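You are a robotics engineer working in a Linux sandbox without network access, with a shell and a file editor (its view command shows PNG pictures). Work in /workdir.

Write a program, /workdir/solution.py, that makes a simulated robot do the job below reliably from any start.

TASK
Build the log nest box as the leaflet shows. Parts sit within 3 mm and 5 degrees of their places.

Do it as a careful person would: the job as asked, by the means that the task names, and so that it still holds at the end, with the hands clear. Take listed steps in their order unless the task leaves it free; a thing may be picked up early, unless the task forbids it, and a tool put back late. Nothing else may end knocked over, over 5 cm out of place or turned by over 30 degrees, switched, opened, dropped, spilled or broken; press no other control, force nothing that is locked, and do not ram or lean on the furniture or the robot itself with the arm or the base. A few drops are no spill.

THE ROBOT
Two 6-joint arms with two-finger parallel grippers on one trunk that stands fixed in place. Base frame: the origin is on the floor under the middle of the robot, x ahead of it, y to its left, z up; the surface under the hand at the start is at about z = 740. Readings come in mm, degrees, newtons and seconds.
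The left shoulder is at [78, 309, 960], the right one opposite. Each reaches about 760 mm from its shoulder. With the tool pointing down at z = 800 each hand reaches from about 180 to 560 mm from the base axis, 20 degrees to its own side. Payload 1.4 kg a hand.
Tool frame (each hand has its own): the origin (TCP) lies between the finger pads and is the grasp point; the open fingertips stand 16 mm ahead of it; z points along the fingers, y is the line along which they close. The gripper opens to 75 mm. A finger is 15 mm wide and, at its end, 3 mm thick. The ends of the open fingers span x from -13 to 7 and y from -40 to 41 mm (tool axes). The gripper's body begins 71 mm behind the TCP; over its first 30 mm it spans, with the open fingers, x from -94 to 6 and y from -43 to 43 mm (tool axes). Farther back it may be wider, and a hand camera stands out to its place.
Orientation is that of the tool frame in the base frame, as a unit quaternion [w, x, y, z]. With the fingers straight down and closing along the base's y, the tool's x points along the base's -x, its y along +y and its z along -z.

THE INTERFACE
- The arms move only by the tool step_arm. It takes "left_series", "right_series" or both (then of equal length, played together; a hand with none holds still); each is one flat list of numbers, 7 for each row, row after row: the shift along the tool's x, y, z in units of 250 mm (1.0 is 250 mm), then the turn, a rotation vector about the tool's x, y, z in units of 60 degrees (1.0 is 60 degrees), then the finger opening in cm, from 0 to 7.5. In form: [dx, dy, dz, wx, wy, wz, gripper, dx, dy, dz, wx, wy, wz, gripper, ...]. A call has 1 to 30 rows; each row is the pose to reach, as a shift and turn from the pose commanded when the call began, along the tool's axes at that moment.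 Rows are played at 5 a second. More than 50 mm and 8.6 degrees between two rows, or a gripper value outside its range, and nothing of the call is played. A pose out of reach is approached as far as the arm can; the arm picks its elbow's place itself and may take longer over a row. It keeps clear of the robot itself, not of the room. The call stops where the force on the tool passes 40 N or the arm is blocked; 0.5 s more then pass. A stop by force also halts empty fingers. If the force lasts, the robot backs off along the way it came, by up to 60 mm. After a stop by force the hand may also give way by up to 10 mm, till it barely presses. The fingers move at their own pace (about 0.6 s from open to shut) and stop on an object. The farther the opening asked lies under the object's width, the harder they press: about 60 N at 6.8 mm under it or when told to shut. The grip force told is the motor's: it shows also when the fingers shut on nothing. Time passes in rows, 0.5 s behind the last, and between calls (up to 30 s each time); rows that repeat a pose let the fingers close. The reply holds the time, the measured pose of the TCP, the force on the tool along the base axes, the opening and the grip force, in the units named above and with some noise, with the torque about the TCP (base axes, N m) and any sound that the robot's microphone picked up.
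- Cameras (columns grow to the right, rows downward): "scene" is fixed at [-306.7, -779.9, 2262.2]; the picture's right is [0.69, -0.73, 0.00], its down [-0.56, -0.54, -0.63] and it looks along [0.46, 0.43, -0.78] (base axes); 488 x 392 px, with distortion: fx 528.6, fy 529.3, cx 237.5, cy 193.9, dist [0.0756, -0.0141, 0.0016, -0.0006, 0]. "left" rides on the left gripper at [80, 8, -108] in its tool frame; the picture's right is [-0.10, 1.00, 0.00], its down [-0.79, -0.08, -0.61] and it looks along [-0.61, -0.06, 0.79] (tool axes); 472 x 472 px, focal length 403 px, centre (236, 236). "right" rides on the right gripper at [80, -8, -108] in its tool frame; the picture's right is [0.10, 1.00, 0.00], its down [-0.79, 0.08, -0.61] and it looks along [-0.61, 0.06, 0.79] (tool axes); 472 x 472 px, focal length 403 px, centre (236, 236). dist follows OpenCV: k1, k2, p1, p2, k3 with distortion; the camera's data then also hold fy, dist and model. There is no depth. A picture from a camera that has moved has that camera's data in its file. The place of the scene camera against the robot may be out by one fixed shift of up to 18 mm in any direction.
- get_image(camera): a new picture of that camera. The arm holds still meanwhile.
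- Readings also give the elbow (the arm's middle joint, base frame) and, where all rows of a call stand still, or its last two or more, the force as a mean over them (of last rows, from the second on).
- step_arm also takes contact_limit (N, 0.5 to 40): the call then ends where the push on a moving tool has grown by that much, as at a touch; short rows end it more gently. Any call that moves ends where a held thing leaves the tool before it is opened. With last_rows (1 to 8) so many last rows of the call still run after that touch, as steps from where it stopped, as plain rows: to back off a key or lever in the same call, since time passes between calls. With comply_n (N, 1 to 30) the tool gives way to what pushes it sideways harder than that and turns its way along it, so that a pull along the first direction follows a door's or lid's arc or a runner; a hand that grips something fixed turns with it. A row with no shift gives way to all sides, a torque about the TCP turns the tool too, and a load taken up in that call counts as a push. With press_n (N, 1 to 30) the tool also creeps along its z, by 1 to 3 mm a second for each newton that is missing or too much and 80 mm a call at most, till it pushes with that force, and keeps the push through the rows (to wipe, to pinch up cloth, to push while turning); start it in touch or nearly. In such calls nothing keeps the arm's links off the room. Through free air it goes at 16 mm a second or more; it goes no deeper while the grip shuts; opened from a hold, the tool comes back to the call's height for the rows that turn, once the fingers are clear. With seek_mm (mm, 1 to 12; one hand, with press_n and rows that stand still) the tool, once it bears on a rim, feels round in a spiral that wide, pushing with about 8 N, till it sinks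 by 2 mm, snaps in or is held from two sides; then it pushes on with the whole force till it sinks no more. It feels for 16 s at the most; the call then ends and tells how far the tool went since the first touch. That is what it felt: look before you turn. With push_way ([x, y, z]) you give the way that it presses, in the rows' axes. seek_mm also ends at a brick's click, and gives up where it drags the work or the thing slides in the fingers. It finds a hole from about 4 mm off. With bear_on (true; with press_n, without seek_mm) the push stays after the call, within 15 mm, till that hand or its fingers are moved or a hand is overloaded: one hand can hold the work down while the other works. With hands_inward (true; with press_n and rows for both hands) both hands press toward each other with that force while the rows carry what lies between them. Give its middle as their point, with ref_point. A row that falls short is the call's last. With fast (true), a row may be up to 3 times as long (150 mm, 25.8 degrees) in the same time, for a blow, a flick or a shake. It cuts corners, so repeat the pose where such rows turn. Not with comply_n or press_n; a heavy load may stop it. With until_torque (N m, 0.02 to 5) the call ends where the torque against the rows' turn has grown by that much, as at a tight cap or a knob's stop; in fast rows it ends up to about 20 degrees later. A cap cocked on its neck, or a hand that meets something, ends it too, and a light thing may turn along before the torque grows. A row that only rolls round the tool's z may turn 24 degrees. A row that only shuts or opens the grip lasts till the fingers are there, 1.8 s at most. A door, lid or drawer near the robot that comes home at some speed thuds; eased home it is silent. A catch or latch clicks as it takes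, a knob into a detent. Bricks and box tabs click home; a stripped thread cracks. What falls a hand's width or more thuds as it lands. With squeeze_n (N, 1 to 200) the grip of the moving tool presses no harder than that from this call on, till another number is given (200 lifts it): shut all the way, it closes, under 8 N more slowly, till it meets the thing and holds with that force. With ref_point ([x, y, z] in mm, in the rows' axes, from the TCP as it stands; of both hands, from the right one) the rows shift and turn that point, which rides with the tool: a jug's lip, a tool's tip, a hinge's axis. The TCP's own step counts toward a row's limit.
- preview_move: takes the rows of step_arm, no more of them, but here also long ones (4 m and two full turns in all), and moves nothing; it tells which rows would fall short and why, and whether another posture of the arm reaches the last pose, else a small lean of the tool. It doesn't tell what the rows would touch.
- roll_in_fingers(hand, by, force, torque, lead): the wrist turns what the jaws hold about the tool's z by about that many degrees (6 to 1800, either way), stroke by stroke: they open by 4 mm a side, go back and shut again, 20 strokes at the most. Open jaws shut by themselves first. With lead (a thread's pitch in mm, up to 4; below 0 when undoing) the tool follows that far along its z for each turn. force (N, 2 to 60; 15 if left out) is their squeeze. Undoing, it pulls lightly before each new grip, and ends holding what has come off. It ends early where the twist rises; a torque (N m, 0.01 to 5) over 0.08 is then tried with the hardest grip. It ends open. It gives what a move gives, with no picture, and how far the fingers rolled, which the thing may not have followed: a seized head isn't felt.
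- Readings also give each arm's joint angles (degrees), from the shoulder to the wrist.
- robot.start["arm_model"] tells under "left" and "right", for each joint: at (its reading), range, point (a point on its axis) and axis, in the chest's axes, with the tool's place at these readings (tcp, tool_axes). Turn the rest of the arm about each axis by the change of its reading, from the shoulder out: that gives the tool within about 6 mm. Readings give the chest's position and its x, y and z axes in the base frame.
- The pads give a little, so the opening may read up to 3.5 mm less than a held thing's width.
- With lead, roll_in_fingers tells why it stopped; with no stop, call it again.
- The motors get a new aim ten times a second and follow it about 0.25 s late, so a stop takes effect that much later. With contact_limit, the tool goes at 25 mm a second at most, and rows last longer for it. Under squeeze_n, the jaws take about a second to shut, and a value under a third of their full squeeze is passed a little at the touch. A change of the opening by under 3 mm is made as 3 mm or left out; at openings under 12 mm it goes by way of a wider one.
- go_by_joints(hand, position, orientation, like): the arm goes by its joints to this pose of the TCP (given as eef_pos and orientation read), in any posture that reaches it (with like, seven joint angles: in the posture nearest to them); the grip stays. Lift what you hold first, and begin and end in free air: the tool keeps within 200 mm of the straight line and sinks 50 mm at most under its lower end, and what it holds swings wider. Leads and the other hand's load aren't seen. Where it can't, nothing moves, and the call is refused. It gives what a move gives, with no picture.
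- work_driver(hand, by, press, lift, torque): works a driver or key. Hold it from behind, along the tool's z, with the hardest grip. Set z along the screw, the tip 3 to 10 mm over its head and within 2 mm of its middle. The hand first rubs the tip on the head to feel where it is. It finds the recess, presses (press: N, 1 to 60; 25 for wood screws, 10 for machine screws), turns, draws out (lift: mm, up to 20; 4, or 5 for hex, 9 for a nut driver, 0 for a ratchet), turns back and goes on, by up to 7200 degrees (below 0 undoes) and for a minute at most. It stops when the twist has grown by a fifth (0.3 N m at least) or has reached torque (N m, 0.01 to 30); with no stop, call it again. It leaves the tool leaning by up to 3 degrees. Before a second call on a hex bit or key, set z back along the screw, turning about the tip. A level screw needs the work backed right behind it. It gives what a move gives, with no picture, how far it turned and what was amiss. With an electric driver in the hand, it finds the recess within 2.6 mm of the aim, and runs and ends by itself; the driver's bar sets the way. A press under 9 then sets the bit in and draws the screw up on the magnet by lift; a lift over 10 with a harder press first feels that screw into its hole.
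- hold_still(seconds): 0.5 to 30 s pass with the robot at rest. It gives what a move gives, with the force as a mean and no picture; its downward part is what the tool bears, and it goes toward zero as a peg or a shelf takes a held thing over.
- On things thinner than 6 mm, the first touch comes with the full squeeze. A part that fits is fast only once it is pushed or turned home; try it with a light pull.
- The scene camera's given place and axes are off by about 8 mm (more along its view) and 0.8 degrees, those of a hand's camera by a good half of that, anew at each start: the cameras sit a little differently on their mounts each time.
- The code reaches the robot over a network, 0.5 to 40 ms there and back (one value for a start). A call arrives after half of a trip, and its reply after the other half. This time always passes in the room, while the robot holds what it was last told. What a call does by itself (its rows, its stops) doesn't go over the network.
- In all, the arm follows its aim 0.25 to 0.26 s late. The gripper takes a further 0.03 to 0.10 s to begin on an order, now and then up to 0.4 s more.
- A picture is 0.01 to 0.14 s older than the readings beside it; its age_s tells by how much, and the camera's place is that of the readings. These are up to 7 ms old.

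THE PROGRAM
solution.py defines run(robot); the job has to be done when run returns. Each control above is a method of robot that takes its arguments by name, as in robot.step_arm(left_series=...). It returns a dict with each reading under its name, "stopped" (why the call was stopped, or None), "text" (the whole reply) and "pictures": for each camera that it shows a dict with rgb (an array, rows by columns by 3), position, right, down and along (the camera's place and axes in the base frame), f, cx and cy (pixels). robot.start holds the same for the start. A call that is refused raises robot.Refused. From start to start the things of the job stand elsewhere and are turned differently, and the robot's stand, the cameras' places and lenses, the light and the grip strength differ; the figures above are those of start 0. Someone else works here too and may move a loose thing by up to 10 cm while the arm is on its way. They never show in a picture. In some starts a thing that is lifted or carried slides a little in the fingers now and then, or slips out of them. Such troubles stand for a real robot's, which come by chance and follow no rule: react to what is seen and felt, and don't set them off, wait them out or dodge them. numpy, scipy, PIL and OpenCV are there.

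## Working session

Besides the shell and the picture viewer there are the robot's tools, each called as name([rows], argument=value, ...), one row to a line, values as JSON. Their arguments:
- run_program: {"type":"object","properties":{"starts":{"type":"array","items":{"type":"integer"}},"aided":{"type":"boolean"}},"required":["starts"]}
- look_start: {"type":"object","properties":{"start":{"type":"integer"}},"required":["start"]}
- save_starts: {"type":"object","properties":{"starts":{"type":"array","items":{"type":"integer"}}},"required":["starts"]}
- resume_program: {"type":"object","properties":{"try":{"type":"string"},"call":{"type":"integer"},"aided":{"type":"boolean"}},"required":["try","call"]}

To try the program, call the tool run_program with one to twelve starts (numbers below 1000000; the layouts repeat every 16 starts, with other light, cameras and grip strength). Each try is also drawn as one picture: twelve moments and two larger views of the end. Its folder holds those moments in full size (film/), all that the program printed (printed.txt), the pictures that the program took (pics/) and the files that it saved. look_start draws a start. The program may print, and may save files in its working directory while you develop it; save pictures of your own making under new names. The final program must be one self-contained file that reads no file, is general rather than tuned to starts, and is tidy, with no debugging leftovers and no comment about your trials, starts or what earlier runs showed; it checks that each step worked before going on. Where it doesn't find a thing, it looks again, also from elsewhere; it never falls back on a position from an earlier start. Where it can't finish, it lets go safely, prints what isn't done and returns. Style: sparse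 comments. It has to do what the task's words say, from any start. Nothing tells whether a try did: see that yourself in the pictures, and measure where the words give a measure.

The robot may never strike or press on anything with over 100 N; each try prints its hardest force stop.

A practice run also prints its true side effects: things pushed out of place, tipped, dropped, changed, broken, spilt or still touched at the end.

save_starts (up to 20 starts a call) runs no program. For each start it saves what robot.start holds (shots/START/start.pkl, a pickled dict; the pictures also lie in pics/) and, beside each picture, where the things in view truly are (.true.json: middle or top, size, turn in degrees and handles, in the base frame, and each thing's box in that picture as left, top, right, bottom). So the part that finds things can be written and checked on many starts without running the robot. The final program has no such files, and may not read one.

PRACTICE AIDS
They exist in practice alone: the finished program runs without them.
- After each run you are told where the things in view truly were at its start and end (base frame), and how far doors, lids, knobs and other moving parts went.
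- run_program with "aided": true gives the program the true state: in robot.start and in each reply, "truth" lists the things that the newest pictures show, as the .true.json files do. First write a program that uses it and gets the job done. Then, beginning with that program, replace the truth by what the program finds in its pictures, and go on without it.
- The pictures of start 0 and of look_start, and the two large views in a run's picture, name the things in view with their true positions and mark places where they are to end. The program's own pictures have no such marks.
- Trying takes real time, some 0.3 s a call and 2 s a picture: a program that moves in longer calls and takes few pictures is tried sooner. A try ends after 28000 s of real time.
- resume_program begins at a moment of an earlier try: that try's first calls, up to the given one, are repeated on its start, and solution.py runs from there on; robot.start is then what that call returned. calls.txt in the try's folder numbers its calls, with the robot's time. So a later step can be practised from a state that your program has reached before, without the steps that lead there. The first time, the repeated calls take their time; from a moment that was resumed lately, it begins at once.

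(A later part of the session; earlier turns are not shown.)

run_program(starts=[208,209,210,211,212,213,214,215,216,217,219,223])

```text
start 208: the program ran to its end; ended at 1149 s after 619 calls; force stops 0; side effects: none; picture: runs/024_start208/film.png
truly, at the start (base frame, mm): nest box floor middle [591.0, 58.0, 755.0], turned 94.0 degrees; long log middle [373.0, 283.0, 754.0], turned -78.0 degrees; long log middle [428.0, 264.0, 754.0], turned -90.0 degrees; short log middle [576.0, -117.0, 754.0], turned -5.0 degrees; short log middle [443.0, -163.0, 754.0], turned -1.0 degrees; long log middle [488.0, 268.0, 754.0], turned -92.0 degrees; long log middle [530.0, 275.0, 754.0], turned -91.0 degrees; short log middle [501.0, -232.0, 754.0], turned -24.0 degrees; short log middle [467.0, -460.0, 754.0], turned 163.0 degrees; long log middle [583.0, 306.0, 754.0], turned -91.0 degrees; long log middle [754.0, 235.0, 754.0], turned 102.0 degrees; short log middle [459.0, -311.0, 754.0], turned 4.0 degrees; short log middle [454.0, -387.0, 754.0], turned 13.0 degrees; long log middle [661.0, 353.0, 754.0], turned -96.0 degrees; long log middle [360.0, 27.0, 754.0], turned -85.0 degrees; holed gable middle [453.0, 433.0, 772.0], turned 28.0 degrees
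truly, at the end (base frame, mm): nest box floor middle [451.0, 20.0, 755.0], turned 91.0 degrees; long log middle [449.0, 72.0, 798.0], turned 1.0 degrees; long log middle [452.0, -31.0, 770.0], turned -179.0 degrees; short log middle [388.0, 20.0, 784.0], turned 91.0 degrees; short log middle [512.0, 22.0, 784.0], turned 91.0 degrees; long log middle [450.0, 73.0, 770.0], turned -179.0 degrees; long log middle [451.0, -32.0, 798.0], turned 1.0 degrees; short log middle [512.0, 21.0, 812.0], turned 91.0 degrees; short log middle [387.0, 18.0, 839.0], turned -89.0 degrees; long log middle [450.0, -32.0, 825.0], turned 1.0 degrees; long log middle [448.0, 72.0, 853.0], turned 1.0 degrees; short log middle [388.0, 19.0, 812.0], turned 91.0 degrees; short log middle [511.0, 20.0, 839.0], turned 91.0 degrees; long log middle [451.0, -32.0, 853.0], turned -179.0 degrees; long log middle [448.0, 72.0, 825.0], turned 1.0 degrees; holed gable middle [388.0, 19.0, 885.0], turned -89.0 degrees
The nest box is built.

start 209: the program ran to its end; ended at 725 s after 430 calls; force stops 0; side effects: none; picture: runs/024_start209/film.png
truly, at the start (base frame, mm): nest box floor middle [555.0, -40.0, 755.0], turned -88.0 degrees; long log middle [314.0, 244.0, 754.0], turned -109.0 degrees; long log middle [385.0, 201.0, 754.0], turned -96.0 degrees; short log middle [361.0, -130.0, 754.0], turned 3.0 degrees; short log middle [473.0, -192.0, 754.0], turned -20.0 degrees; long log middle [438.0, 220.0, 754.0], turned -91.0 degrees; long log middle [490.0, 205.0, 754.0], turned -87.0 degrees; short log middle [411.0, -269.0, 754.0], turned -1.0 degrees; short log middle [446.0, -348.0, 754.0], turned -9.0 degrees; long log middle [539.0, 204.0, 754.0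], turned -88.0 degrees; long log middle [596.0, 252.0, 754.0], turned -96.0 degrees; short log middle [324.0, -424.0, 754.0], turned -103.0 degrees; short log middle [575.0, -513.0, 754.0], turned 168.0 degrees; long log middle [653.0, 187.0, 754.0], turned 93.0 degrees; long log middle [305.0, 47.0, 754.0], turned -96.0 degrees; holed gable middle [351.0, 443.0, 772.0], turned -127.0 degrees
truly, at the end (base frame, mm): nest box floor middle [411.0, -29.0, 755.0], turned -91.0 degrees; long log middle [410.0, -80.0, 825.0], turned -1.0 degrees; long log middle [410.0, -81.0, 770.0], turned 179.0 degrees; short log middle [473.0, -29.0, 839.0], turned 89.0 degrees; short log middle [473.0, -30.0, 784.0], turned 89.0 degrees; long log middle [410.0, -81.0, 798.0], turned 179.0 degrees; long log middle [413.0, 23.0, 770.0], turned -1.0 degrees; short log middle [349.0, -27.0, 784.0], turned 89.0 degrees; short log middle [473.0, -29.0, 812.0], turned 89.0 degrees; long log middle [412.0, 23.0, 798.0], turned 179.0 degrees; long log middle [410.0, -80.0, 853.0], turned -1.0 degrees; short log middle [349.0, -27.0, 812.0], turned -91.0 degrees; short log middle [349.0, -27.0, 839.0], turned -91.0 degrees; long log middle [412.0, 24.0, 853.0], turned 179.0 degrees; long log middle [412.0, 24.0, 825.0], turned -1.0 degrees; holed gable middle [349.0, -28.0, 885.0], turned 89.0 degrees
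The nest box is built.

start 210: the program ran to its end; ended at 863 s after 503 calls; force stops 0; side effects: none; picture: runs/024_start210/film.png
truly, at the start (base frame, mm): nest box floor middle [523.0, -124.0, 755.0], turned 168.0 degrees; long log middle [510.0, 271.0, 754.0], turned 171.0 degrees; long log middle [316.0, 169.0, 754.0], turned -73.0 degrees; short log middle [384.0, -182.0, 754.0], turned 98.0 degrees; short log middle [345.0, -297.0, 754.0], turned 7.0 degrees; long log middle [390.0, 222.0, 754.0], turned -86.0 degrees; long log middle [437.0, 93.0, 754.0], turned -93.0 degrees; short log middle [363.0, -355.0, 754.0], turned -172.0 degrees; short log middle [358.0, -433.0, 754.0], turned 0.0 degrees; long log middle [662.0, 123.0, 754.0], turned 100.0 degrees; long log middle [511.0, 144.0, 754.0], turned 100.0 degrees; short log middle [467.0, -586.0, 754.0], turned -91.0 degrees; short log middle [358.0, -528.0, 754.0], turned -22.0 degrees; long log middle [595.0, 140.0, 754.0], turned -92.0 degrees; long log middle [275.0, -66.0, 754.0], turned -71.0 degrees; holed gable middle [399.0, 404.0, 772.0], turned -23.0 degrees
truly, at the end (base frame, mm): nest box floor middle [375.0, 5.0, 755.0], turned -179.0 degrees; long log middle [323.0, 4.0, 798.0], turned 91.0 degrees; long log middle [427.0, 6.0, 825.0], turned -88.0 degrees; short log middle [373.0, 66.0, 784.0], turned 1.0 degrees; long log middle [323.0, 3.0, 825.0], turned -88.0 degrees; short log middle [377.0, -58.0, 812.0], turned -179.0 degrees; short log middle [373.0, 66.0, 812.0], turned 1.0 degrees; long log middle [427.0, 6.0, 853.0], turned 92.0 degrees; long log middle [323.0, 4.0, 770.0], turned 91.0 degrees; short log middle [373.0, 67.0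, 839.0], turned 1.0 degrees; short log middle [377.0, -57.0, 839.0], turned 1.0 degrees; long log middle [323.0, 4.0, 853.0], turned 92.0 degrees; holed gable middle [373.0, 67.0, 885.0], turned 2.0 degrees; plain gable middle [377.0, -57.0, 885.0], turned 2.0 degrees; green roof middle [375.0, 4.0, 909.0], turned -178.0 degrees
The nest box is built.

start 211: the program ran to its end; ended at 770 s after 457 calls; force stops 0; side effects: none; picture: runs/024_start211/film.png
truly, at the start (base frame, mm): nest box floor middle [455.0, 78.0, 755.0], turned -90.0 degrees; long log middle [281.0, 296.0, 754.0], turned -76.0 degrees; long log middle [586.0, 275.0, 754.0], turned 89.0 degrees; short log middle [358.0, -67.0, 754.0], turned -16.0 degrees; short log middle [325.0, -304.0, 754.0], turned 5.0 degrees; long log middle [313.0, 609.0, 754.0], turned 69.0 degrees; long log middle [411.0, 332.0, 754.0], turned -111.0 degrees; short log middle [348.0, -157.0, 754.0], turned 8.0 degrees; short log middle [362.0, -218.0, 754.0], turned -2.0 degrees; long log middle [486.0, 279.0, 754.0], turned 95.0 degrees; long log middle [547.0, 307.0, 754.0], turned -93.0 degrees; short log middle [338.0, -260.0, 754.0], turned 1.0 degrees; short log middle [453.0, -407.0, 754.0], turned 24.0 degrees; long log middle [632.0, 264.0, 754.0], turned -85.0 degrees; long log middle [314.0, 65.0, 754.0], turned 91.0 degrees; holed gable middle [453.0, 539.0, 772.0], turned 115.0 degrees
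truly, at the end (base frame, mm): nest box floor middle [395.0, 60.0, 755.0], turned -90.0 degrees; long log middle [395.0, 113.0, 770.0], turned 0.0 degrees; long log middle [395.0, 113.0, 798.0], turned 0.0 degrees; short log middle [457.0, 61.0, 839.0], turned 90.0 degrees; short log middle [333.0, 61.0, 812.0], turned 90.0 degrees; long log middle [395.0, 113.0, 825.0], turned 0.0 degrees; long log middle [394.0, 9.0, 798.0], turned 180.0 degrees; short log middle [457.0, 60.0, 784.0], turned 90.0 degrees; short log middle [333.0, 61.0, 784.0], turned 90.0 degrees; long log middle [395.0, 9.0, 770.0], turned 0.0 degrees; long log middle [395.0, 9.0, 825.0], turned -180.0 degrees; short log middle [457.0, 61.0, 812.0], turned 90.0 degrees; short log middle [333.0, 61.0, 839.0], turned 90.0 degrees; long log middle [395.0, 113.0, 853.0], turned 0.0 degrees; long log middle [395.0, 9.0, 853.0], turned 0.0 degrees; holed gable middle [332.0, 61.0, 885.0], turned -90.0 degrees
The nest box is built.

start 212: the program ran to its end; ended at 808 s after 477 calls; force stops 0; side effects: none; picture: runs/024_start212/film.png
truly, at the start (base frame, mm): nest box floor middle [575.0, 44.0, 755.0], turned -93.0 degrees; long log middle [350.0, 242.0, 754.0], turned -87.0 degrees; long log middle [396.0, 267.0, 754.0], turned -93.0 degrees; short log middle [584.0, -78.0, 754.0], turned 176.0 degrees; short log middle [445.0, -151.0, 754.0], turned -6.0 degrees; long log middle [450.0, 241.0, 754.0], turned -91.0 degrees; long log middle [568.0, 241.0, 754.0], turned -84.0 degrees; short log middle [431.0, -196.0, 754.0], turned 0.0 degrees; short log middle [530.0, -439.0, 754.0], turned 4.0 degrees; long log middle [709.0, 71.0, 754.0], turned 90.0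 degrees; long log middle [619.0, 262.0, 754.0], turned -92.0 degrees; short log middle [462.0, -245.0, 754.0], turned 2.0 degrees; short log middle [410.0, -337.0, 754.0], turned 35.0 degrees; long log middle [716.0, 275.0, 754.0], turned -50.0 degrees; long log middle [374.0, -27.0, 754.0], turned 76.0 degrees; holed gable middle [478.0, 498.0, 772.0], turned -35.0 degrees
truly, at the end (base frame, mm): nest box floor middle [450.0, 48.0, 755.0], turned -89.0 degrees; long log middle [451.0, -4.0, 770.0], turned 1.0 degrees; long log middle [450.0, 100.0, 798.0], turned -179.0 degrees; short log middle [512.0, 48.0, 784.0], turned -89.0 degrees; short log middle [388.0, 47.0, 784.0], turned 91.0 degrees; long log middle [449.0, 100.0, 770.0], turned -179.0 degrees; long log middle [452.0, -4.0, 798.0], turned 1.0 degrees; short log middle [513.0, 49.0, 812.0], turned 91.0 degrees; short log middle [390.0, 48.0, 839.0], turned 91.0 degrees; long log middle [452.0, 100.0, 853.0], turned -179.0 degrees; long log middle [452.0, -4.0, 825.0], turned 1.0 degrees; short log middle [389.0, 47.0, 812.0], turned 91.0 degrees; short log middle [514.0, 49.0, 839.0], turned 91.0 degrees; long log middle [453.0, -4.0, 853.0], turned 1.0 degrees; long log middle [451.0, 100.0, 825.0], turned 1.0 degrees; holed gable middle [391.0, 47.0, 885.0], turned -89.0 degrees
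The nest box is built.

start 213: the program ran to its end; ended at 760 s after 463 calls; force stops 0; side effects: none; picture: runs/024_start213/film.png
truly, at the start (base frame, mm): nest box floor middle [480.0, 0.0, 755.0], turned -90.0 degrees; long log middle [290.0, 190.0, 754.0], turned -64.0 degrees; long log middle [383.0, 520.0, 754.0], turned -35.0 degrees; short log middle [449.0, -118.0, 754.0], turned 7.0 degrees; short log middle [336.0, -230.0, 754.0], turned 17.0 degrees; long log middle [381.0, 210.0, 754.0], turned -92.0 degrees; long log middle [422.0, 229.0, 754.0], turned -93.0 degrees; short log middle [526.0, -464.0, 754.0], turned 171.0 degrees; short log middle [365.0, -306.0, 754.0], turned 167.0 degrees; long log middle [462.0, 213.0, 754.0], turned 89.0 degrees; long log middle [535.0, 219.0, 754.0], turned -80.0 degrees; short log middle [338.0, -360.0, 754.0], turned 1.0 degrees; short log middle [328.0, -523.0, 754.0], turned 102.0 degrees; long log middle [615.0, 151.0, 754.0], turned -97.0 degrees; long log middle [271.0, -88.0, 754.0], turned -104.0 degrees; holed gable middle [350.0, 384.0, 772.0], turned -24.0 degrees
truly, at the end (base frame, mm): nest box floor middle [417.0, -19.0, 755.0], turned -89.0 degrees; long log middle [415.0, 34.0, 798.0], turned 1.0 degrees; short log middle [354.0, -19.0, 812.0], turned -89.0 degrees; short log middle [354.0, -20.0, 784.0], turned -89.0 degrees; long log middle [415.0, 33.0, 770.0], turned 1.0 degrees; short log middle [354.0, -18.0, 839.0], turned -89.0 degrees; long log middle [416.0, 35.0, 853.0], turned 1.0 degrees; long log middle [415.0, 35.0, 825.0], turned -179.0 degrees; holed gable middle [355.0, -19.0, 885.0], turned -89.0 degrees; green roof middle [416.0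, -18.0, 909.0], turned 91.0 degrees
The nest box is built.

start 214: the program ran to its end; ended at 765 s after 442 calls; force stops 0; side effects: none; picture: runs/024_start214/film.png
truly, at the start (base frame, mm): nest box floor middle [471.0, -122.0, 755.0], turned -79.0 degrees; long log middle [218.0, 166.0, 754.0], turned -92.0 degrees; long log middle [266.0, 173.0, 754.0], turned -96.0 degrees; short log middle [292.0, -254.0, 754.0], turned 4.0 degrees; short log middle [341.0, -343.0, 754.0], turned -19.0 degrees; long log middle [321.0, 118.0, 754.0], turned -86.0 degrees; long log middle [370.0, 172.0, 754.0], turned -95.0 degrees; short log middle [279.0, -640.0, 754.0], turned 31.0 degrees; short log middle [312.0, -408.0, 754.0], turned -1.0 degrees; long log middle [451.0, 91.0, 754.0], turned -100.0 degrees; long log middle [522.0, 189.0, 754.0], turned -101.0 degrees; short log middle [259.0, -460.0, 754.0], turned -174.0 degrees; short log middle [269.0, -511.0, 754.0], turned -6.0 degrees; long log middle [584.0, 126.0, 754.0], turned -88.0 degrees; long log middle [230.0, -116.0, 754.0], turned -78.0 degrees; holed gable middle [269.0, 358.0, 772.0], turned -28.0 degrees
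truly, at the end (base frame, mm): nest box floor middle [408.0, -48.0, 755.0], turned -89.0 degrees; long log middle [410.0, -100.0, 853.0], turned 2.0 degrees; long log middle [406.0, 3.0, 798.0], turned 1.0 degrees; short log middle [346.0, -50.0, 784.0], turned 91.0 degrees; short log middle [470.0, -47.0, 784.0], turned 92.0 degrees; long log middle [407.0, 4.0, 853.0], turned 2.0 degrees; long log middle [407.0, 4.0, 770.0], turned 1.0 degrees; short log middle [470.0, -46.0, 839.0], turned -89.0 degrees; short log middle [470.0, -47.0, 812.0], turned 91.0 degrees; long log middle [407.0, 4.0, 825.0], turned 1.0 degrees; long log middle [409.0, -100.0, 770.0], turned 1.0 degrees; short log middle [346.0, -50.0, 812.0], turned -89.0 degrees; short log middle [346.0, -50.0, 839.0], turned 91.0 degrees; long log middle [409.0, -101.0, 798.0], turned 1.0 degrees; long log middle [409.0, -100.0, 825.0], turned -179.0 degrees; holed gable middle [346.0, -50.0, 885.0], turned -88.0 degrees
The nest box is built.

start 215: the program ran to its end; ended at 802 s after 482 calls; force stops 0; side effects: none; picture: runs/024_start215/film.png
truly, at the start (base frame, mm): nest box floor middle [616.0, -115.0, 755.0], turned -96.0 degrees; long log middle [388.0, 145.0, 754.0], turned -99.0 degrees; long log middle [417.0, 398.0, 754.0], turned 34.0 degrees; short log middle [440.0, -317.0, 754.0], turned -127.0 degrees; short log middle [402.0, -212.0, 754.0], turned -2.0 degrees; long log middle [330.0, 190.0, 754.0], turned -91.0 degrees; long log middle [477.0, 160.0, 754.0], turned -66.0 degrees; short log middle [485.0, -654.0, 754.0], turned 128.0 degrees; short log middle [434.0, -415.0, 754.0], turned -6.0 degrees; long log middle [566.0, 138.0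, 754.0], turned -92.0 degrees; long log middle [626.0, 141.0, 754.0], turned -88.0 degrees; short log middle [413.0, -457.0, 754.0], turned 0.0 degrees; short log middle [527.0, -510.0, 754.0], turned 0.0 degrees; long log middle [684.0, 104.0, 754.0], turned -89.0 degrees; long log middle [378.0, -54.0, 754.0], turned -83.0 degrees; holed gable middle [606.0, 319.0, 772.0], turned -163.0 degrees
truly, at the end (base frame, mm): nest box floor middle [434.0, -41.0, 755.0], turned -90.0 degrees; long log middle [434.0, -93.0, 825.0], turned 0.0 degrees; long log middle [434.0, 11.0, 825.0], turned 0.0 degrees; short log middle [372.0, -41.0, 784.0], turned -90.0 degrees; short log middle [496.0, -42.0, 784.0], turned 90.0 degrees; long log middle [434.0, 10.0, 798.0], turned 0.0 degrees; long log middle [434.0, 11.0, 770.0], turned 0.0 degrees; short log middle [373.0, -40.0, 839.0], turned -90.0 degrees; short log middle [496.0, -42.0, 812.0], turned 90.0 degrees; long log middle [434.0, -93.0, 770.0], turned 0.0 degrees; long log middle [434.0, 11.0, 853.0], turned 0.0 degrees; short log middle [372.0, -41.0, 812.0], turned 90.0 degrees; short log middle [497.0, -41.0, 839.0], turned 90.0 degrees; long log middle [435.0, -93.0, 853.0], turned 0.0 degrees; long log middle [433.0, -94.0, 798.0], turned 0.0 degrees; holed gable middle [372.0, -40.0, 885.0], turned 90.0 degrees
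The nest box is built.

start 216: the program ran to its end; ended at 901 s after 536 calls; force stops 0; side effects: none; picture: runs/024_start216/film.png
truly, at the start (base frame, mm): nest box floor middle [534.0, -110.0, 755.0], turned -95.0 degrees; long log middle [305.0, 127.0, 754.0], turned -85.0 degrees; long log middle [380.0, 125.0, 754.0], turned -91.0 degrees; short log middle [450.0, -235.0, 754.0], turned 6.0 degrees; short log middle [381.0, -296.0, 754.0], turned -1.0 degrees; long log middle [427.0, 132.0, 754.0], turned -93.0 degrees; long log middle [677.0, 219.0, 754.0], turned 86.0 degrees; short log middle [384.0, -353.0, 754.0], turned -1.0 degrees; short log middle [406.0, -401.0, 754.0], turned -8.0 degrees; long log middle [523.0, 306.0, 754.0], turned -78.0 degrees; long log middle [542.0, 90.0, 754.0], turned -106.0 degrees; short log middle [386.0, -495.0, 754.0], turned 1.0 degrees; short log middle [284.0, -440.0, 754.0], turned -89.0 degrees; long log middle [609.0, 159.0, 754.0], turned -94.0 degrees; holed gable middle [341.0, 303.0, 772.0], turned 61.0 degrees; plain gable middle [630.0, 422.0, 772.0], turned -83.0 degrees
truly, at the end (base frame, mm): nest box floor middle [452.0, -65.0, 755.0], turned -91.0 degrees; long log middle [452.0, -117.0, 770.0], turned 179.0 degrees; long log middle [453.0, -13.0, 770.0], turned 179.0 degrees; short log middle [390.0, -64.0, 784.0], turned 89.0 degrees; long log middle [453.0, -14.0, 825.0], turned 178.0 degrees; long log middle [454.0, -14.0, 853.0], turned 178.0 degrees; short log middle [390.0, -64.0, 812.0], turned 89.0 degrees; long log middle [453.0, -14.0, 798.0], turned 179.0 degrees; long log middle [450.0, -118.0, 825.0], turned 178.0 degrees; short log middle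 [390.0, -64.0, 839.0], turned 88.0 degrees; short log middle [514.0, -68.0, 839.0], turned 88.0 degrees; long log middle [450.0, -118.0, 853.0], turned -2.0 degrees; long log middle [451.0, -118.0, 798.0], turned -1.0 degrees; holed gable middle [390.0, -64.0, 885.0], turned -92.0 degrees; green roof middle [452.0, -66.0, 909.0], turned -92.0 degrees
The nest box is built.

start 217: the program ran to its end; ended at 741 s after 442 calls; force stops 0; side effects: none; picture: runs/024_start217/film.png
truly, at the start (base frame, mm): nest box floor middle [451.0, -80.0, 755.0], turned -93.0 degrees; long log middle [283.0, 145.0, 754.0], turned -95.0 degrees; long log middle [424.0, 60.0, 754.0], turned 1.0 degrees; short log middle [198.0, 159.0, 754.0], turned 89.0 degrees; short log middle [289.0, -260.0, 754.0], turned -2.0 degrees; long log middle [328.0, 199.0, 754.0], turned -91.0 degrees; long log middle [384.0, 225.0, 754.0], turned -89.0 degrees; short log middle [284.0, -304.0, 754.0], turned -6.0 degrees; short log middle [315.0, -428.0, 754.0], turned -165.0 degrees; long log middle [430.0, 175.0, 754.0], turned -89.0 degrees; long log middle [611.0, 37.0, 754.0], turned 88.0 degrees; short log middle [379.0, -512.0, 754.0], turned -163.0 degrees; short log middle [286.0, -359.0, 754.0], turned -7.0 degrees; long log middle [557.0, 124.0, 754.0], turned 102.0 degrees; long log middle [233.0, -75.0, 754.0], turned -91.0 degrees; holed gable middle [307.0, 428.0, 772.0], turned -157.0 degrees
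truly, at the end (base frame, mm): nest box floor middle [410.0, -51.0, 755.0], turned -91.0 degrees; long log middle [411.0, 1.0, 798.0], turned -1.0 degrees; long log middle [412.0, 2.0, 853.0], turned -2.0 degrees; short log middle [348.0, -48.0, 839.0], turned 88.0 degrees; short log middle [472.0, -52.0, 784.0], turned 89.0 degrees; long log middle [408.0, -102.0, 825.0], turned -1.0 degrees; long log middle [411.0, 2.0, 825.0], turned -1.0 degrees; short log middle [348.0, -49.0, 812.0], turned 89.0 degrees; short log middle [348.0, -49.0, 784.0], turned -91.0 degrees; long log middle [411.0, 1.0, 770.0], turned -1.0 degrees; long log middle [408.0, -102.0, 853.0], turned 178.0 degrees; long log middle [409.0, -103.0, 798.0], turned 179.0 degrees; long log middle [409.0, -103.0, 770.0], turned 179.0 degrees; holed gable middle [348.0, -48.0, 885.0], turned 88.0 degrees; red ridge beam middle [410.0, -50.0, 907.0], turned 179.0 degrees; green roof middle [410.0, -50.0, 909.0], turned -92.0 degrees
The nest box is built.

start 219: the program ran to its end; ended at 725 s after 419 calls; force stops 1, the hardest at 40 N; side effects: none; picture: runs/024_start219/film.png
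truly, at the start (base frame, mm): nest box floor middle [543.0, 66.0, 755.0], turned -89.0 degrees; long log middle [359.0, 453.0, 754.0], turned 102.0 degrees; long log middle [339.0, 258.0, 754.0], turned 79.0 degrees; short log middle [396.0, -110.0, 754.0], turned -4.0 degrees; short log middle [391.0, -155.0, 754.0], turned -4.0 degrees; long log middle [434.0, 282.0, 754.0], turned -93.0 degrees; long log middle [490.0, 270.0, 754.0], turned -92.0 degrees; short log middle [388.0, -197.0, 754.0], turned 3.0 degrees; short log middle [377.0, -252.0, 754.0], turned -11.0 degrees; long log middle [579.0, 276.0, 754.0], turned -88.0 degrees; long log middle [694.0, 243.0, 754.0], turned 79.0 degrees; short log middle [524.0, -170.0, 754.0], turned -112.0 degrees; short log middle [413.0, -425.0, 754.0], turned -150.0 degrees; long log middle [627.0, 280.0, 754.0], turned -84.0 degrees; long log middle [316.0, 61.0, 754.0], turned -80.0 degrees; holed gable middle [546.0, 437.0, 772.0], turned -5.0 degrees
truly, at the end (base frame, mm): nest box floor middle [411.0, 48.0, 755.0], turned -89.0 degrees; long log middle [409.0, 100.0, 825.0], turned 1.0 degrees; long log middle [412.0, -4.0, 770.0], turned -179.0 degrees; short log middle [473.0, 48.0, 784.0], turned 91.0 degrees; short log middle [349.0, 46.0, 784.0], turned 91.0 degrees; long log middle [410.0, 100.0, 770.0], turned -179.0 degrees; long log middle [412.0, -5.0, 798.0], turned -179.0 degrees; short log middle [349.0, 46.0, 812.0], turned 91.0 degrees; short log middle [473.0, 50.0, 839.0], turned 91.0 degrees; long log middle [410.0, 99.0, 798.0], turned -179.0 degrees; long log middle [410.0, 100.0, 853.0], turned 1.0 degrees; short log middle [473.0, 49.0, 812.0], turned -89.0 degrees; short log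 middle [349.0, 47.0, 839.0], turned -89.0 degrees; long log middle [412.0, -4.0, 853.0], turned 1.0 degrees; long log middle [412.0, -4.0, 825.0], turned -179.0 degrees; holed gable middle [349.0, 47.0, 885.0], turned -89.0 degrees
The nest box is built.

start 223: the program ran to its end; ended at 1040 s after 608 calls; force stops 0; side effects: none; picture: runs/024_start223/film.png
truly, at the start (base frame, mm): nest box floor middle [567.0, 91.0, 755.0], turned -84.0 degrees; long log middle [358.0, 354.0, 754.0], turned -96.0 degrees; long log middle [417.0, 294.0, 754.0], turned -81.0 degrees; short log middle [417.0, -55.0, 754.0], turned -6.0 degrees; short log middle [437.0, -116.0, 754.0], turned -8.0 degrees; long log middle [479.0, 328.0, 754.0], turned -85.0 degrees; long log middle [531.0, 299.0, 754.0], turned -97.0 degrees; short log middle [452.0, -211.0, 754.0], turned 4.0 degrees; short log middle [440.0, -405.0, 754.0], turned -148.0 degrees; long log middle [619.0, 333.0, 754.0], turned -78.0 degrees; long log middle [729.0, 118.0, 754.0], turned 87.0 degrees; short log middle [453.0, -260.0, 754.0], turned 6.0 degrees; short log middle [473.0, -319.0, 754.0], turned 9.0 degrees; long log middle [725.0, 328.0, 754.0], turned -85.0 degrees; long log middle [364.0, 67.0, 754.0], turned -84.0 degrees; holed gable middle [439.0, 500.0, 772.0], turned 162.0 degrees
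truly, at the end (base frame, mm): nest box floor middle [447.0, 65.0, 755.0], turned -89.0 degrees; long log middle [447.0, 12.0, 825.0], turned -179.0 degrees; long log middle [448.0, 13.0, 798.0], turned -179.0 degrees; short log middle [383.0, 63.0, 839.0], turned 91.0 degrees; short log middle [509.0, 67.0, 784.0], turned -89.0 degrees; long log middle [445.0, 117.0, 798.0], turned -179.0 degrees; long log middle [445.0, 117.0, 770.0], turned -178.0 degrees; short log middle [385.0, 64.0, 784.0], turned 92.0 degrees; short log middle [508.0, 66.0, 839.0], turned -88.0 degrees; long log middle [445.0, 116.0, 825.0], turned 1.0 degrees; long log middle [445.0, 117.0, 853.0], turned 1.0 degrees; short log middle [508.0, 66.0, 812.0], turned 91.0 degrees; short log middle [384.0, 63.0, 812.0], turned 91.0 degrees; long log middle [447.0, 13.0, 853.0], turned 1.0 degrees; long log middle [449.0, 14.0, 770.0], turned -178.0 degrees; holed gable middle [384.0, 63.0, 885.0], turned 91.0 degrees
The nest box is built.
```

```bash
cd /workdir && ls runs/024_start208 && ls runs/024_start208/film && cat > /tmp/chk24.py <<'E'
import numpy as np
D={
208:"F 451 20 755 91;L 449 72 798 1;L 452 -31 770 -179;S 388 20 784 91;S 512 22 784 91;L 450 73 770 -179;L 451 -32 798 1;S 512 21 812 91;S 387 18 839 -89;L 450 -32 825 1;L 448 72 853 1;S 388 19 812 91;S 511 20 839 91;L 451 -32 853 -179;L 448 72 825 1;G 388 19 885 -89",
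209:"F 411 -29 755 -91;L 410 -80 825 -1;L 410 -81 770 179;S 473 -29 839 89;S 473 -30 784 89;L 410 -81 798 179;L 413 23 770 -1;S 349 -27 784 89;S 473 -29 812 89;L 412 23 798 179;L 410 -80 853 -1;S 349 -27 812 -91;S 349 -27 839 -91;L 412 24 853 179;L 412 24 825 -1;G 349 -28 885 89",
210:"F 375 5 755 -179;L 323 4 798 91;L 427 6 825 -88;S 373 66 784 1;L 323 3 825 -88;S 377 -58 812 -179;S 373 66 812 1;L 427 6 853 92;L 323 4 770 91;S 373 67 839 1;S 377 -57 839 1;L 323 4 853 92;G 373 67 885 2;G 377 -57 885 2;R 375 4 909 -178",
211:"F 395 60 755 -90;L 395 113 770 0;L 395 113 798 0;S 457 61 839 90;S 333 61 812 90;L 395 113 825 0;L 394 9 798 180;S 457 60 784 90;S 333 61 784 90;L 395 9 770 0;L 395 9 825 -180;S 457 61 812 90;S 333 61 839 90;L 395 113 853 0;L 395 9 853 0;G 332 61 885 -90",
212:"F 450 48 755 -89;L 451 -4 770 1;L 450 100 798 -179;S 512 48 784 -89;S 388 47 784 91;L 449 100 770 -179;L 452 -4 798 1;S 513 49 812 91;S 390 48 839 91;L 452 100 853 -179;L 452 -4 825 1;S 389 47 812 91;S 514 49 839 91;L 453 -4 853 1;L 451 100 825 1;G 391 47 885 -89",
213:"F 417 -19 755 -89;L 415 34 798 1;S 354 -19 812 -89;S 354 -20 784 -89;L 415 33 770 1;S 354 -18 839 -89;L 416 35 853 1;L 415 35 825 -179;G 355 -19 885 -89;R 416 -18 909 91",
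214:"F 408 -48 755 -89;L 410 -100 853 2;L 406 3 798 1;S 346 -50 784 91;S 470 -47 784 92;L 407 4 853 2;L 407 4 770 1;S 470 -46 839 -89;S 470 -47 812 91;L 407 4 825 1;L 409 -100 770 1;S 346 -50 812 -89;S 346 -50 839 91;L 409 -101 798 1;L 409 -100 825 -179;G 346 -50 885 -88",
215:"F 434 -41 755 -90;L 434 -93 825 0;L 434 11 825 0;S 372 -41 784 -90;S 496 -42 784 90;L 434 10 798 0;L 434 11 770 0;S 373 -40 839 -90;S 496 -42 812 90;L 434 -93 770 0;L 434 11 853 0;S 372 -41 812 90;S 497 -41 839 90;L 435 -93 853 0;L 433 -94 798 0;G 372 -40 885 90",
216:"F 452 -65 755 -91;L 452 -117 770 179;L 453 -13 770 179;S 390 -64 784 89;L 453 -14 825 178;L 454 -14 853 178;S 390 -64 812 89;L 453 -14 798 179;L 450 -118 825 178;S 390 -64 839 88;S 514 -68 839 88;L 450 -118 853 -2;L 451 -118 798 -1;G 390 -64 885 -92;R 452 -66 909 -92",
217:"F 410 -51 755 -91;L 411 1 798 -1;L 412 2 853 -2;S 348 -48 839 88;S 472 -52 784 89;L 408 -102 825 -1;L 411 2 825 -1;S 348 -49 812 89;S 348 -49 784 -91;L 411 1 770 -1;L 408 -102 853 178;L 409 -103 798 179;L 409 -103 770 179;G 348 -48 885 88;B 410 -50 907 179;R 410 -50 909 -92",
219:"F 411 48 755 -89;L 409 100 825 1;L 412 -4 770 -179;S 473 48 784 91;S 349 46 784 91;L 410 100 770 -179;L 412 -5 798 -179;S 349 46 812 91;S 473 50 839 91;L 410 99 798 -179;L 410 100 853 1;S 473 49 812 -89;S 349 47 839 -89;L 412 -4 853 1;L 412 -4 825 -179;G 349 47 885 -89",
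223:"F 447 65 755 -89;L 447 12 825 -179;L 448 13 798 -179;S 383 63 839 91;S 509 67 784 -89;L 445 117 798 -179;L 445 117 770 -178;S 385 64 784 92;S 508 66 839 -88;L 445 116 825 1;L 445 117 853 1;S 508 66 812 91;S 384 63 812 91;L 447 13 853 1;L 449 14 770 -178;G 384 63 885 91"}
for s,t in D.items():
    it=[(x.split()[0],*map(float,x.split()[1:])) for x in t.split(';')]
    _,fx,fy,fz,fa=it[0]; a=np.radians(fa); R=np.array([[np.cos(a),np.sin(a)],[-np.sin(a),np.cos(a)]])
    w=[];ang=[]
    for k,x,y,z,an in it[1:]:
        u,v=R@[x-fx,y-fy]
        if k=='L': e=(abs(u)-52,v); d=an-fa-90
        elif k in 'SG': e=(u,abs(v)-62); d=an-fa
        elif k=='B': e=(u,v); d=an-fa-90
        else: e=(u,v); d=an-fa
        w.append((round(float(np.hypot(*e)),1),k,int(z))); ang.append(abs((d+90)%180-90))
    print(s,len(it),sorted(w)[::-1][:3],max(ang))
E
python3 /tmp/chk24.py
```

```text
calls.txt
film
film.png
pics
printed.txt
solution.py
00_0s.png
01_44s.png
02_93s.png
03_126s.png
04_184s.png
05_260s.png
06_369s.png
07_521s.png
08_725s.png
09_852s.png
10_1007s.png
11_1149s.png
208 16 [(2.3, 'S', 839), (2.2, 'S', 839), (2.1, 'L', 853)] 0.0
209 16 [(1.1, 'S', 839), (1.1, 'S', 812), (1.1, 'L', 770)] 0.0
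210 15 [(1.4, 'S', 812), (1.4, 'S', 812), (1.4, 'S', 784)] 1.0
211 16 [(1.4, 'L', 798), (1.4, 'G', 885), (1.0, 'S', 839)] 0.0
212 16 [(3.0, 'G', 885), (2.9, 'L', 853), (2.3, 'S', 839)] 0.0
213 10 [(2.3, 'S', 839), (2.3, 'L', 825), (2.0, 'L', 853)] 0.0
214 16 [(1.5, 'L', 798), (1.1, 'L', 853), (1.0, 'L', 798)] 1.0
215 16 [(1.4, 'S', 839), (1.4, 'L', 798), (1.0, 'S', 839)] 0.0
216 15 [(1.9, 'S', 839), (1.5, 'L', 853), (1.5, 'L', 853)] 1.0
217 16 [(1.9, 'S', 839), (1.9, 'G', 885), (1.5, 'L', 853)] 1.0
219 16 [(1.1, 'S', 784), (1.1, 'L', 825), (1.0, 'L', 798)] 0.0
223 16 [(2.2, 'S', 839), (1.5, 'L', 825), (1.5, 'L', 770)] 1.0
```

View /workdir/runs/024_start208/film.png

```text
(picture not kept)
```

```bash
cd /workdir && ls runs/024_start212/pics | tail -6 && cat > /tmp/lastpics.py <<'E'
import sys,glob,cv2,numpy as np
ims=[]
back=int(sys.argv[1])
for r in sys.argv[2:]:
    f=sorted([p for p in glob.glob(r+'/pics/*.png') if 'scene' not in p])[-back]
    im=cv2.resize(cv2.imread(f),(400,400)); cv2.putText(im,r.split('start')[-1]+' '+f.split('/')[-1][:-4],(5,20),0,0.6,(0,255,255),2); ims.append(im)
while len(ims)%4: ims.append(ims[0]*0)
cv2.imwrite('v/a.png',np.vstack([np.hstack(ims[i:i+4]) for i in range(0,len(ims),4)]))
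E
python3 /tmp/lastpics.py 1 runs/024_*; sed -n 288,345p src/f_task.py
```

```text
518_left.json
518_left.png
522_right.json
522_right.png
524_right.json
524_right.png
    def set_down(self, hand, wish=None, keep_out=()):
        """Put the held part on a free place of the table, if possible as wished."""
        part, world = hand.held, self.world
        for _ in range(3):
            place, lean = self.planner.place_for(hand, wish, keep_out)
            if place is None or not self.carry(hand, shift(z=30) @ place @ lean):
                return False
            if self.planner.room_round(part, [place])[0] > 5:
                break
            note('! place taken')  #D
        hand.glide(shift(z=-1.5) @ place @ lean @ inv(part.local), 7)
        at = part.laid(part.pose)
        world.put(part, None, at, flat_spread(at, 3, 2))
        self.let_go(hand, min(part.grasps.width + 18, 75), BACK_OFF[part.kind], True)
        hand.study(part)
        if part in world.parts and part.quality < 0.68:
            world.lose(part)
        note('set down', part.kind, part in world.parts, part.middle, 'q %.2f' % part.quality, 'wish', wish is not None)  #D
        part.tries = 0
        return part in world.parts

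    def relocate(self, part, wish, keep_out):
        """Move a part to a free place on the table, with the hand that can best meet the wish."""
        lifts = part.grasps.lifts
        plans = [p for hand in self.hands for p in itertools.islice(self.planner.takes(hand, part, allowed=lifts), 0, 9, 3)]
        options = []
        for aim in (wish, None) if plans else ():
            places = self.planner.parking(part, [(p.hand, p.carrying) for p in plans], aim, keep_out)
            options = options or [(plan.cost + place[0], k) for k, (plan, place) in enumerate(zip(plans, places)) if place]
        note('relocate', part.kind, part.middle, options and (plans[min(options)[1]].hand.name, plans[min(options)[1]].tilt, round(min(options)[0], 1)))  #D
        if not options:
            return None
        plan = plans[min(options)[1]]
        return self.pick(plan) and self.set_down(plan.hand, wish, keep_out)

    def fetch(self, part, wish, keep_out):
        """Relocate a part, or else draw it nearer. Like these, it gives None if there is no way."""
        done = self.relocate(part, wish, keep_out)
        if done is None and part.parent is None:
            part.shunned = part.shunned[-2:]
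            return self.draw_near(part)
        return done

    def stand_up(self, part, site, keep_out):
        """Roll a fallen part back by a quarter turn: one hand lifts it and passes it to the other."""
        planner = self.planner
        grasps = {hand: planner.giving_grasps(hand, part) for hand in self.hands}
        plans = [next(planner.takes(hand, part, allowed=grasps[hand]), None) for hand in self.hands]
        note('stand up', part.kind, part.roll, part.middle, [g.sum() for g in grasps.values()], [p and round(p.cost, 1) for p in plans])  #D
        if not any(plans):
            return self.fetch(part, Wish(planner, part, grasps, planner.obstacles(part)), keep_out)
        plan = min(filter(None, plans), key=lambda p: p.cost)
        return self.pick(plan) and self.hand_over(plan.hand) and self.set_down(plan.hand.other, self.wish_for(part, site), keep_out)

    def hand_over(self, giver):
        part, taker = giver.held, giver.other
        meetings = (self.planner.meeting(giver, part, inv(part.local), margin) for margin in (9, 7.5, 6))
        plan, twin = next(filter(None, meetings), (None, None))
```

View /workdir/v/a.png

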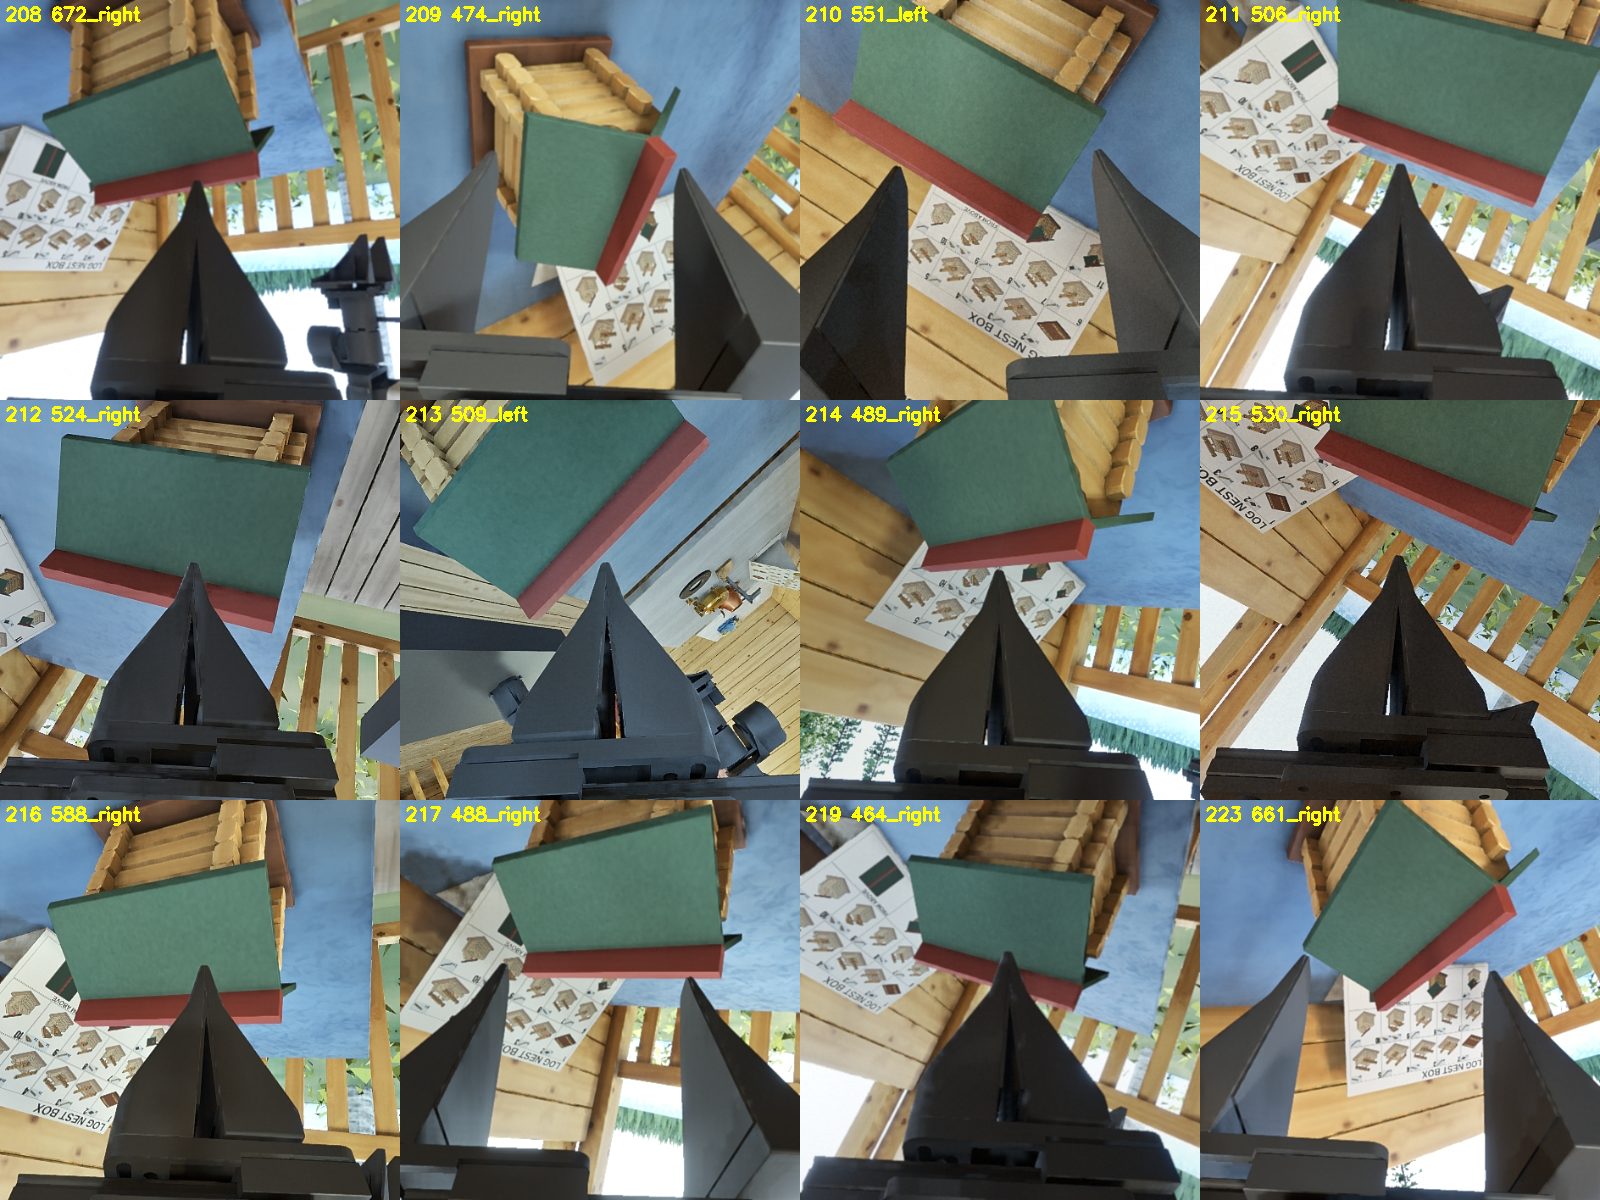

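```bash
cd /workdir && cat dev/tr.py && python3 dev/tr.py runs/023_* runs/022_* | cut -c1-400
```

```text
# true offsets of the built parts from their nominal places: python3 dev/tr.py runs
import sys;sys.path.insert(0,'/workdir/dev')
from vw import *
K={'long log':'long','short log':'short','holed gable':'gable','plain gable':'gable','green roof':'roof','nest box floor':'floor'}
A=[]
for d in sys.argv[1:]:
    last={};floor=None;names=set()
    for name,kw,o in stream(d+'/log.pkl'):
        T=o.get('truth',[])
        f=[t for t in T if t['name']=='nest box floor']
        if not f: continue
        F=on_table(*f[0]['centre'][:2],f[0]['yaw'])
        if floor is not None and abs(wrap(f[0]['yaw']-heading(floor)))>45: last={}
        floor=F
        for t in T:
            k=K.get(t['name'],'ridge')
            for i,s in enumerate(make_seats(1)):
                if s.kind==k:
                    c=apply(F@s.local,SHAPES[k].centre);e=np.array(t['centre'])-c
                    if norm(e)<9: last[i]=(e,wrap(t['yaw']-heading(F@s.local),180),t['tilt'])
    rows=[[last[i][0] for i in g if i in last] for g in [(2*j,2*j+1) for j in range(8)]+[(16,),(17,)]]
    m=np.array([np.mean(r,0) if r else [np.nan]*3 for r in rows]);A.append(m)
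    print(d[5:],'x',*['%4.1f'%v for v in m[:,0]],'| y',*['%4.1f'%v for v in m[:,1]],'| z',*['%.0f'%v for v in m[-4:,2]],'| max %.1f'%max([norm(v[0]) for v in last.values()]+[0]),'yaw',max([abs(v[1]) for v in last.values()]+[0]).__round__(),'tilt',max([v[2] for v in last.values()]+[0]),len(last))
import warnings;warnings.simplefilter('ignore')
print('mean',np.nanmean(A,0).T.round(1))
023_start144 x  0.0  0.0  0.0  0.0 -0.5  0.0 -0.5 -1.0  nan  nan | y -1.0 -0.5 -1.0 -1.0 -1.0 -1.5 -2.0 -3.0  nan  nan | z -0 -0 nan nan | max 3.2 yaw 1 tilt 0 15
023_start145 x  0.0  0.0 -0.5  0.0 -0.5  0.0 -0.5 -1.0  nan  nan | y  0.0 -0.5 -1.0 -0.5  0.0  0.5  1.0 -0.1  nan  nan | z -0 -0 nan nan | max 1.4 yaw 0 tilt 180 15
023_start146 x  0.0  0.0  0.0  0.0  0.0  0.5  0.0  0.1  nan  nan | y -0.5 -1.0 -1.0 -1.0 -1.0 -1.0 -1.0  0.0  nan  nan | z -0 -0 nan nan | max 1.5 yaw 0 tilt 0 15
023_start147 x  0.0  0.0  0.5  0.0  0.5  0.0  0.0  0.0  nan  nan | y -1.0 -1.0 -2.0 -1.5 -1.0 -0.5  0.0  0.0  nan  nan | z -0 -0 nan nan | max 2.2 yaw 0 tilt 180 15
023_start148 x -0.5  0.0 -0.5  0.0 -0.5 -1.0 -1.0 -1.0  nan  nan | y -1.0 -1.0 -1.0 -0.5  0.0  0.5  0.0 -0.9  nan  nan | z -0 -0 nan nan | max 1.5 yaw 1 tilt 180 15
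023_start149 x  0.0  0.0  0.0  0.0  0.0  0.0  0.5  1.0  nan  nan | y  0.0  0.5  1.0  1.0  1.0  1.0  1.0  1.0  nan  nan | z -0 0 nan nan | max 2.3 yaw 1 tilt 180 16
023_start150 x -0.5 -1.0 -1.5 -1.0 -1.0 -1.0  0.0 -0.0  nan  nan | y  0.0  0.0  0.0  0.0  1.0  1.0  1.0  1.1  nan  nan | z -0 -0 nan nan | max 1.9 yaw 1 tilt 0 15
023_start151 x -0.5  0.0 -0.5 -1.0 -0.5 -1.0 -1.0 -1.0  nan  nan | y  0.0  0.5  0.0 -0.5  0.0 -0.5 -1.0  1.0  nan  nan | z -0 -0 nan nan | max 2.3 yaw 1 tilt 0 15
023_start152 x  0.0  0.0 -1.0 -1.0 -0.5 -1.0 -1.0 -1.0 -1.0  nan | y  0.0  0.0  1.0  0.5  1.0  0.5  0.0  0.0 -1.0  nan | z -0 -0 0 nan | max 1.9 yaw 1 tilt 0 17
023_start155 x  0.0 -1.0 -1.0 -1.0 -1.0 -1.0 -1.5 -1.0  nan  nan | y  0.0  0.0 -1.0 -1.0  0.0 -0.5  0.0  0.1  nan  nan | z -0 -0 nan nan | max 1.9 yaw 0 tilt 0 15
023_start158 x  0.0  0.0  0.0  0.0  0.0  0.0 -0.5 -0.5  nan  nan | y  0.0  0.0 -1.0 -0.5  0.0  0.0  1.0  0.5  nan  nan | z -0 0 nan nan | max 1.5 yaw 0 tilt 0 16
023_start159 x -0.5 -1.0 -1.0 -1.0 -0.5 -1.0 -0.5 -0.0  nan  nan | y  0.0 -0.5 -1.0 -0.5  0.0 -0.5 -1.0 -0.8  nan  nan | z -0 -0 nan nan | max 2.1 yaw 1 tilt 180 15
022_start112 x  0.0  0.0  0.0  0.0 -0.5  0.0  0.5  0.0  nan  nan | y  0.0  0.0  0.0  0.0  0.0  0.0  0.0  0.5  nan  nan | z -0 -0 nan nan | max 1.2 yaw 1 tilt 0 16
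022_start116 x  0.0  0.0  0.0 -1.0 -1.0 -1.0 -0.5 -0.0  nan  nan | y  0.0  0.0 -1.0 -0.5  0.0  0.5  1.0  0.1  nan  nan | z -0 -0 nan nan | max 1.5 yaw 1 tilt 180 15
022_start119 x -0.5  0.0 -0.5 -0.5 -0.5 -1.0 -0.5 -1.0  nan  nan | y  1.0  0.5  0.5  0.5  0.0  0.0  0.0  1.9  nan  nan | z -0 -0 nan nan | max 2.2 yaw 1 tilt 180 15
022_start121 x  0.0  0.0 -0.5  0.0  0.5  0.0  0.5 -0.0  nan  nan | y  0.0  0.0  0.0  1.0  1.0  1.0  0.0  0.8  nan  nan | z -0 -0 nan nan | max 1.4 yaw 0 tilt 0 15
022_start122 x -0.5 -1.0 -1.0 -1.0 -0.5  0.0  0.0 -0.0  nan  nan | y  0.0  0.0  0.0  0.0  0.0  0.5  1.0  1.1  nan  nan | z -0 -0 nan nan | max 1.2 yaw 0 tilt 0 15
022_start123 x -0.5 -1.0 -1.0 -1.0 -1.0 -1.0 -1.0 -1.0  nan  nan | y  0.0 -0.5  0.0 -0.5  0.0  0.0  0.5  1.1  nan  nan | z -0 -0 nan nan | max 1.5 yaw 0 tilt 0 15
022_start124 x -0.5 -1.0 -1.0 -1.0 -0.5 -1.0 -1.0 -1.0  nan  nan | y  1.0  0.5  0.0  0.0  0.0  0.0 -1.0 -0.2  nan  nan | z -0 -0 nan nan | max 1.6 yaw 1 tilt 0 15
022_start125 x -0.5 -0.5 -0.5 -1.0 -0.5  0.0 -0.5 -1.0  nan  nan | y  0.0  0.0 -1.0 -0.5  0.0  0.5  0.0 -0.1  nan  nan | z -0 -0 nan nan | max 1.5 yaw 1 tilt 0 15
022_start127 x  0.5  0.0  0.0 -1.0  0.0  0.0  1.0  nan  nan  nan | y  0.0  0.5  1.0  0.5  1.0  1.0  2.0  nan  nan  nan | z 7 nan nan nan | max 7.7 yaw 1 tilt 1 14
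022_start128 x -0.5 -1.0 -1.0 -1.0 -1.0 -1.0 -1.0 -1.0  nan  nan | y  0.0  0.0  0.0 -0.5  0.0 -0.5 -1.0 -0.9  nan  nan | z -0 -0 nan nan | max 1.9 yaw 1 tilt 0 15
022_start135 x -0.5 -1.0 -0.5  0.0 -0.5  0.0  0.0 -0.5  nan  nan | y  0.0  0.0  0.0  0.5  0.0  0.0  0.0 -1.0  nan  nan | z -0 0 nan nan | max 1.5 yaw 0 tilt 180 16
022_start143 x -0.5  0.0 -0.5 -1.0 -1.0 -1.0 -1.0 -0.0  nan  nan | y  0.0  0.0  0.0  0.0  0.0  0.5  1.0  1.2  nan  nan | z -0 -0 nan nan | max 2.1 yaw 1 tilt 0 15
mean [[-0.2 -0.4 -0.5 -0.6 -0.5 -0.5 -0.4 -0.5 -1.   nan]
 [-0.1 -0.1 -0.3 -0.2  0.1  0.1  0.1  0.1 -1.   nan]
 [ 0.   0.1  0.2  0.3 -0.6 -0.5 -0.1 -0.4  0.3  nan]]
```

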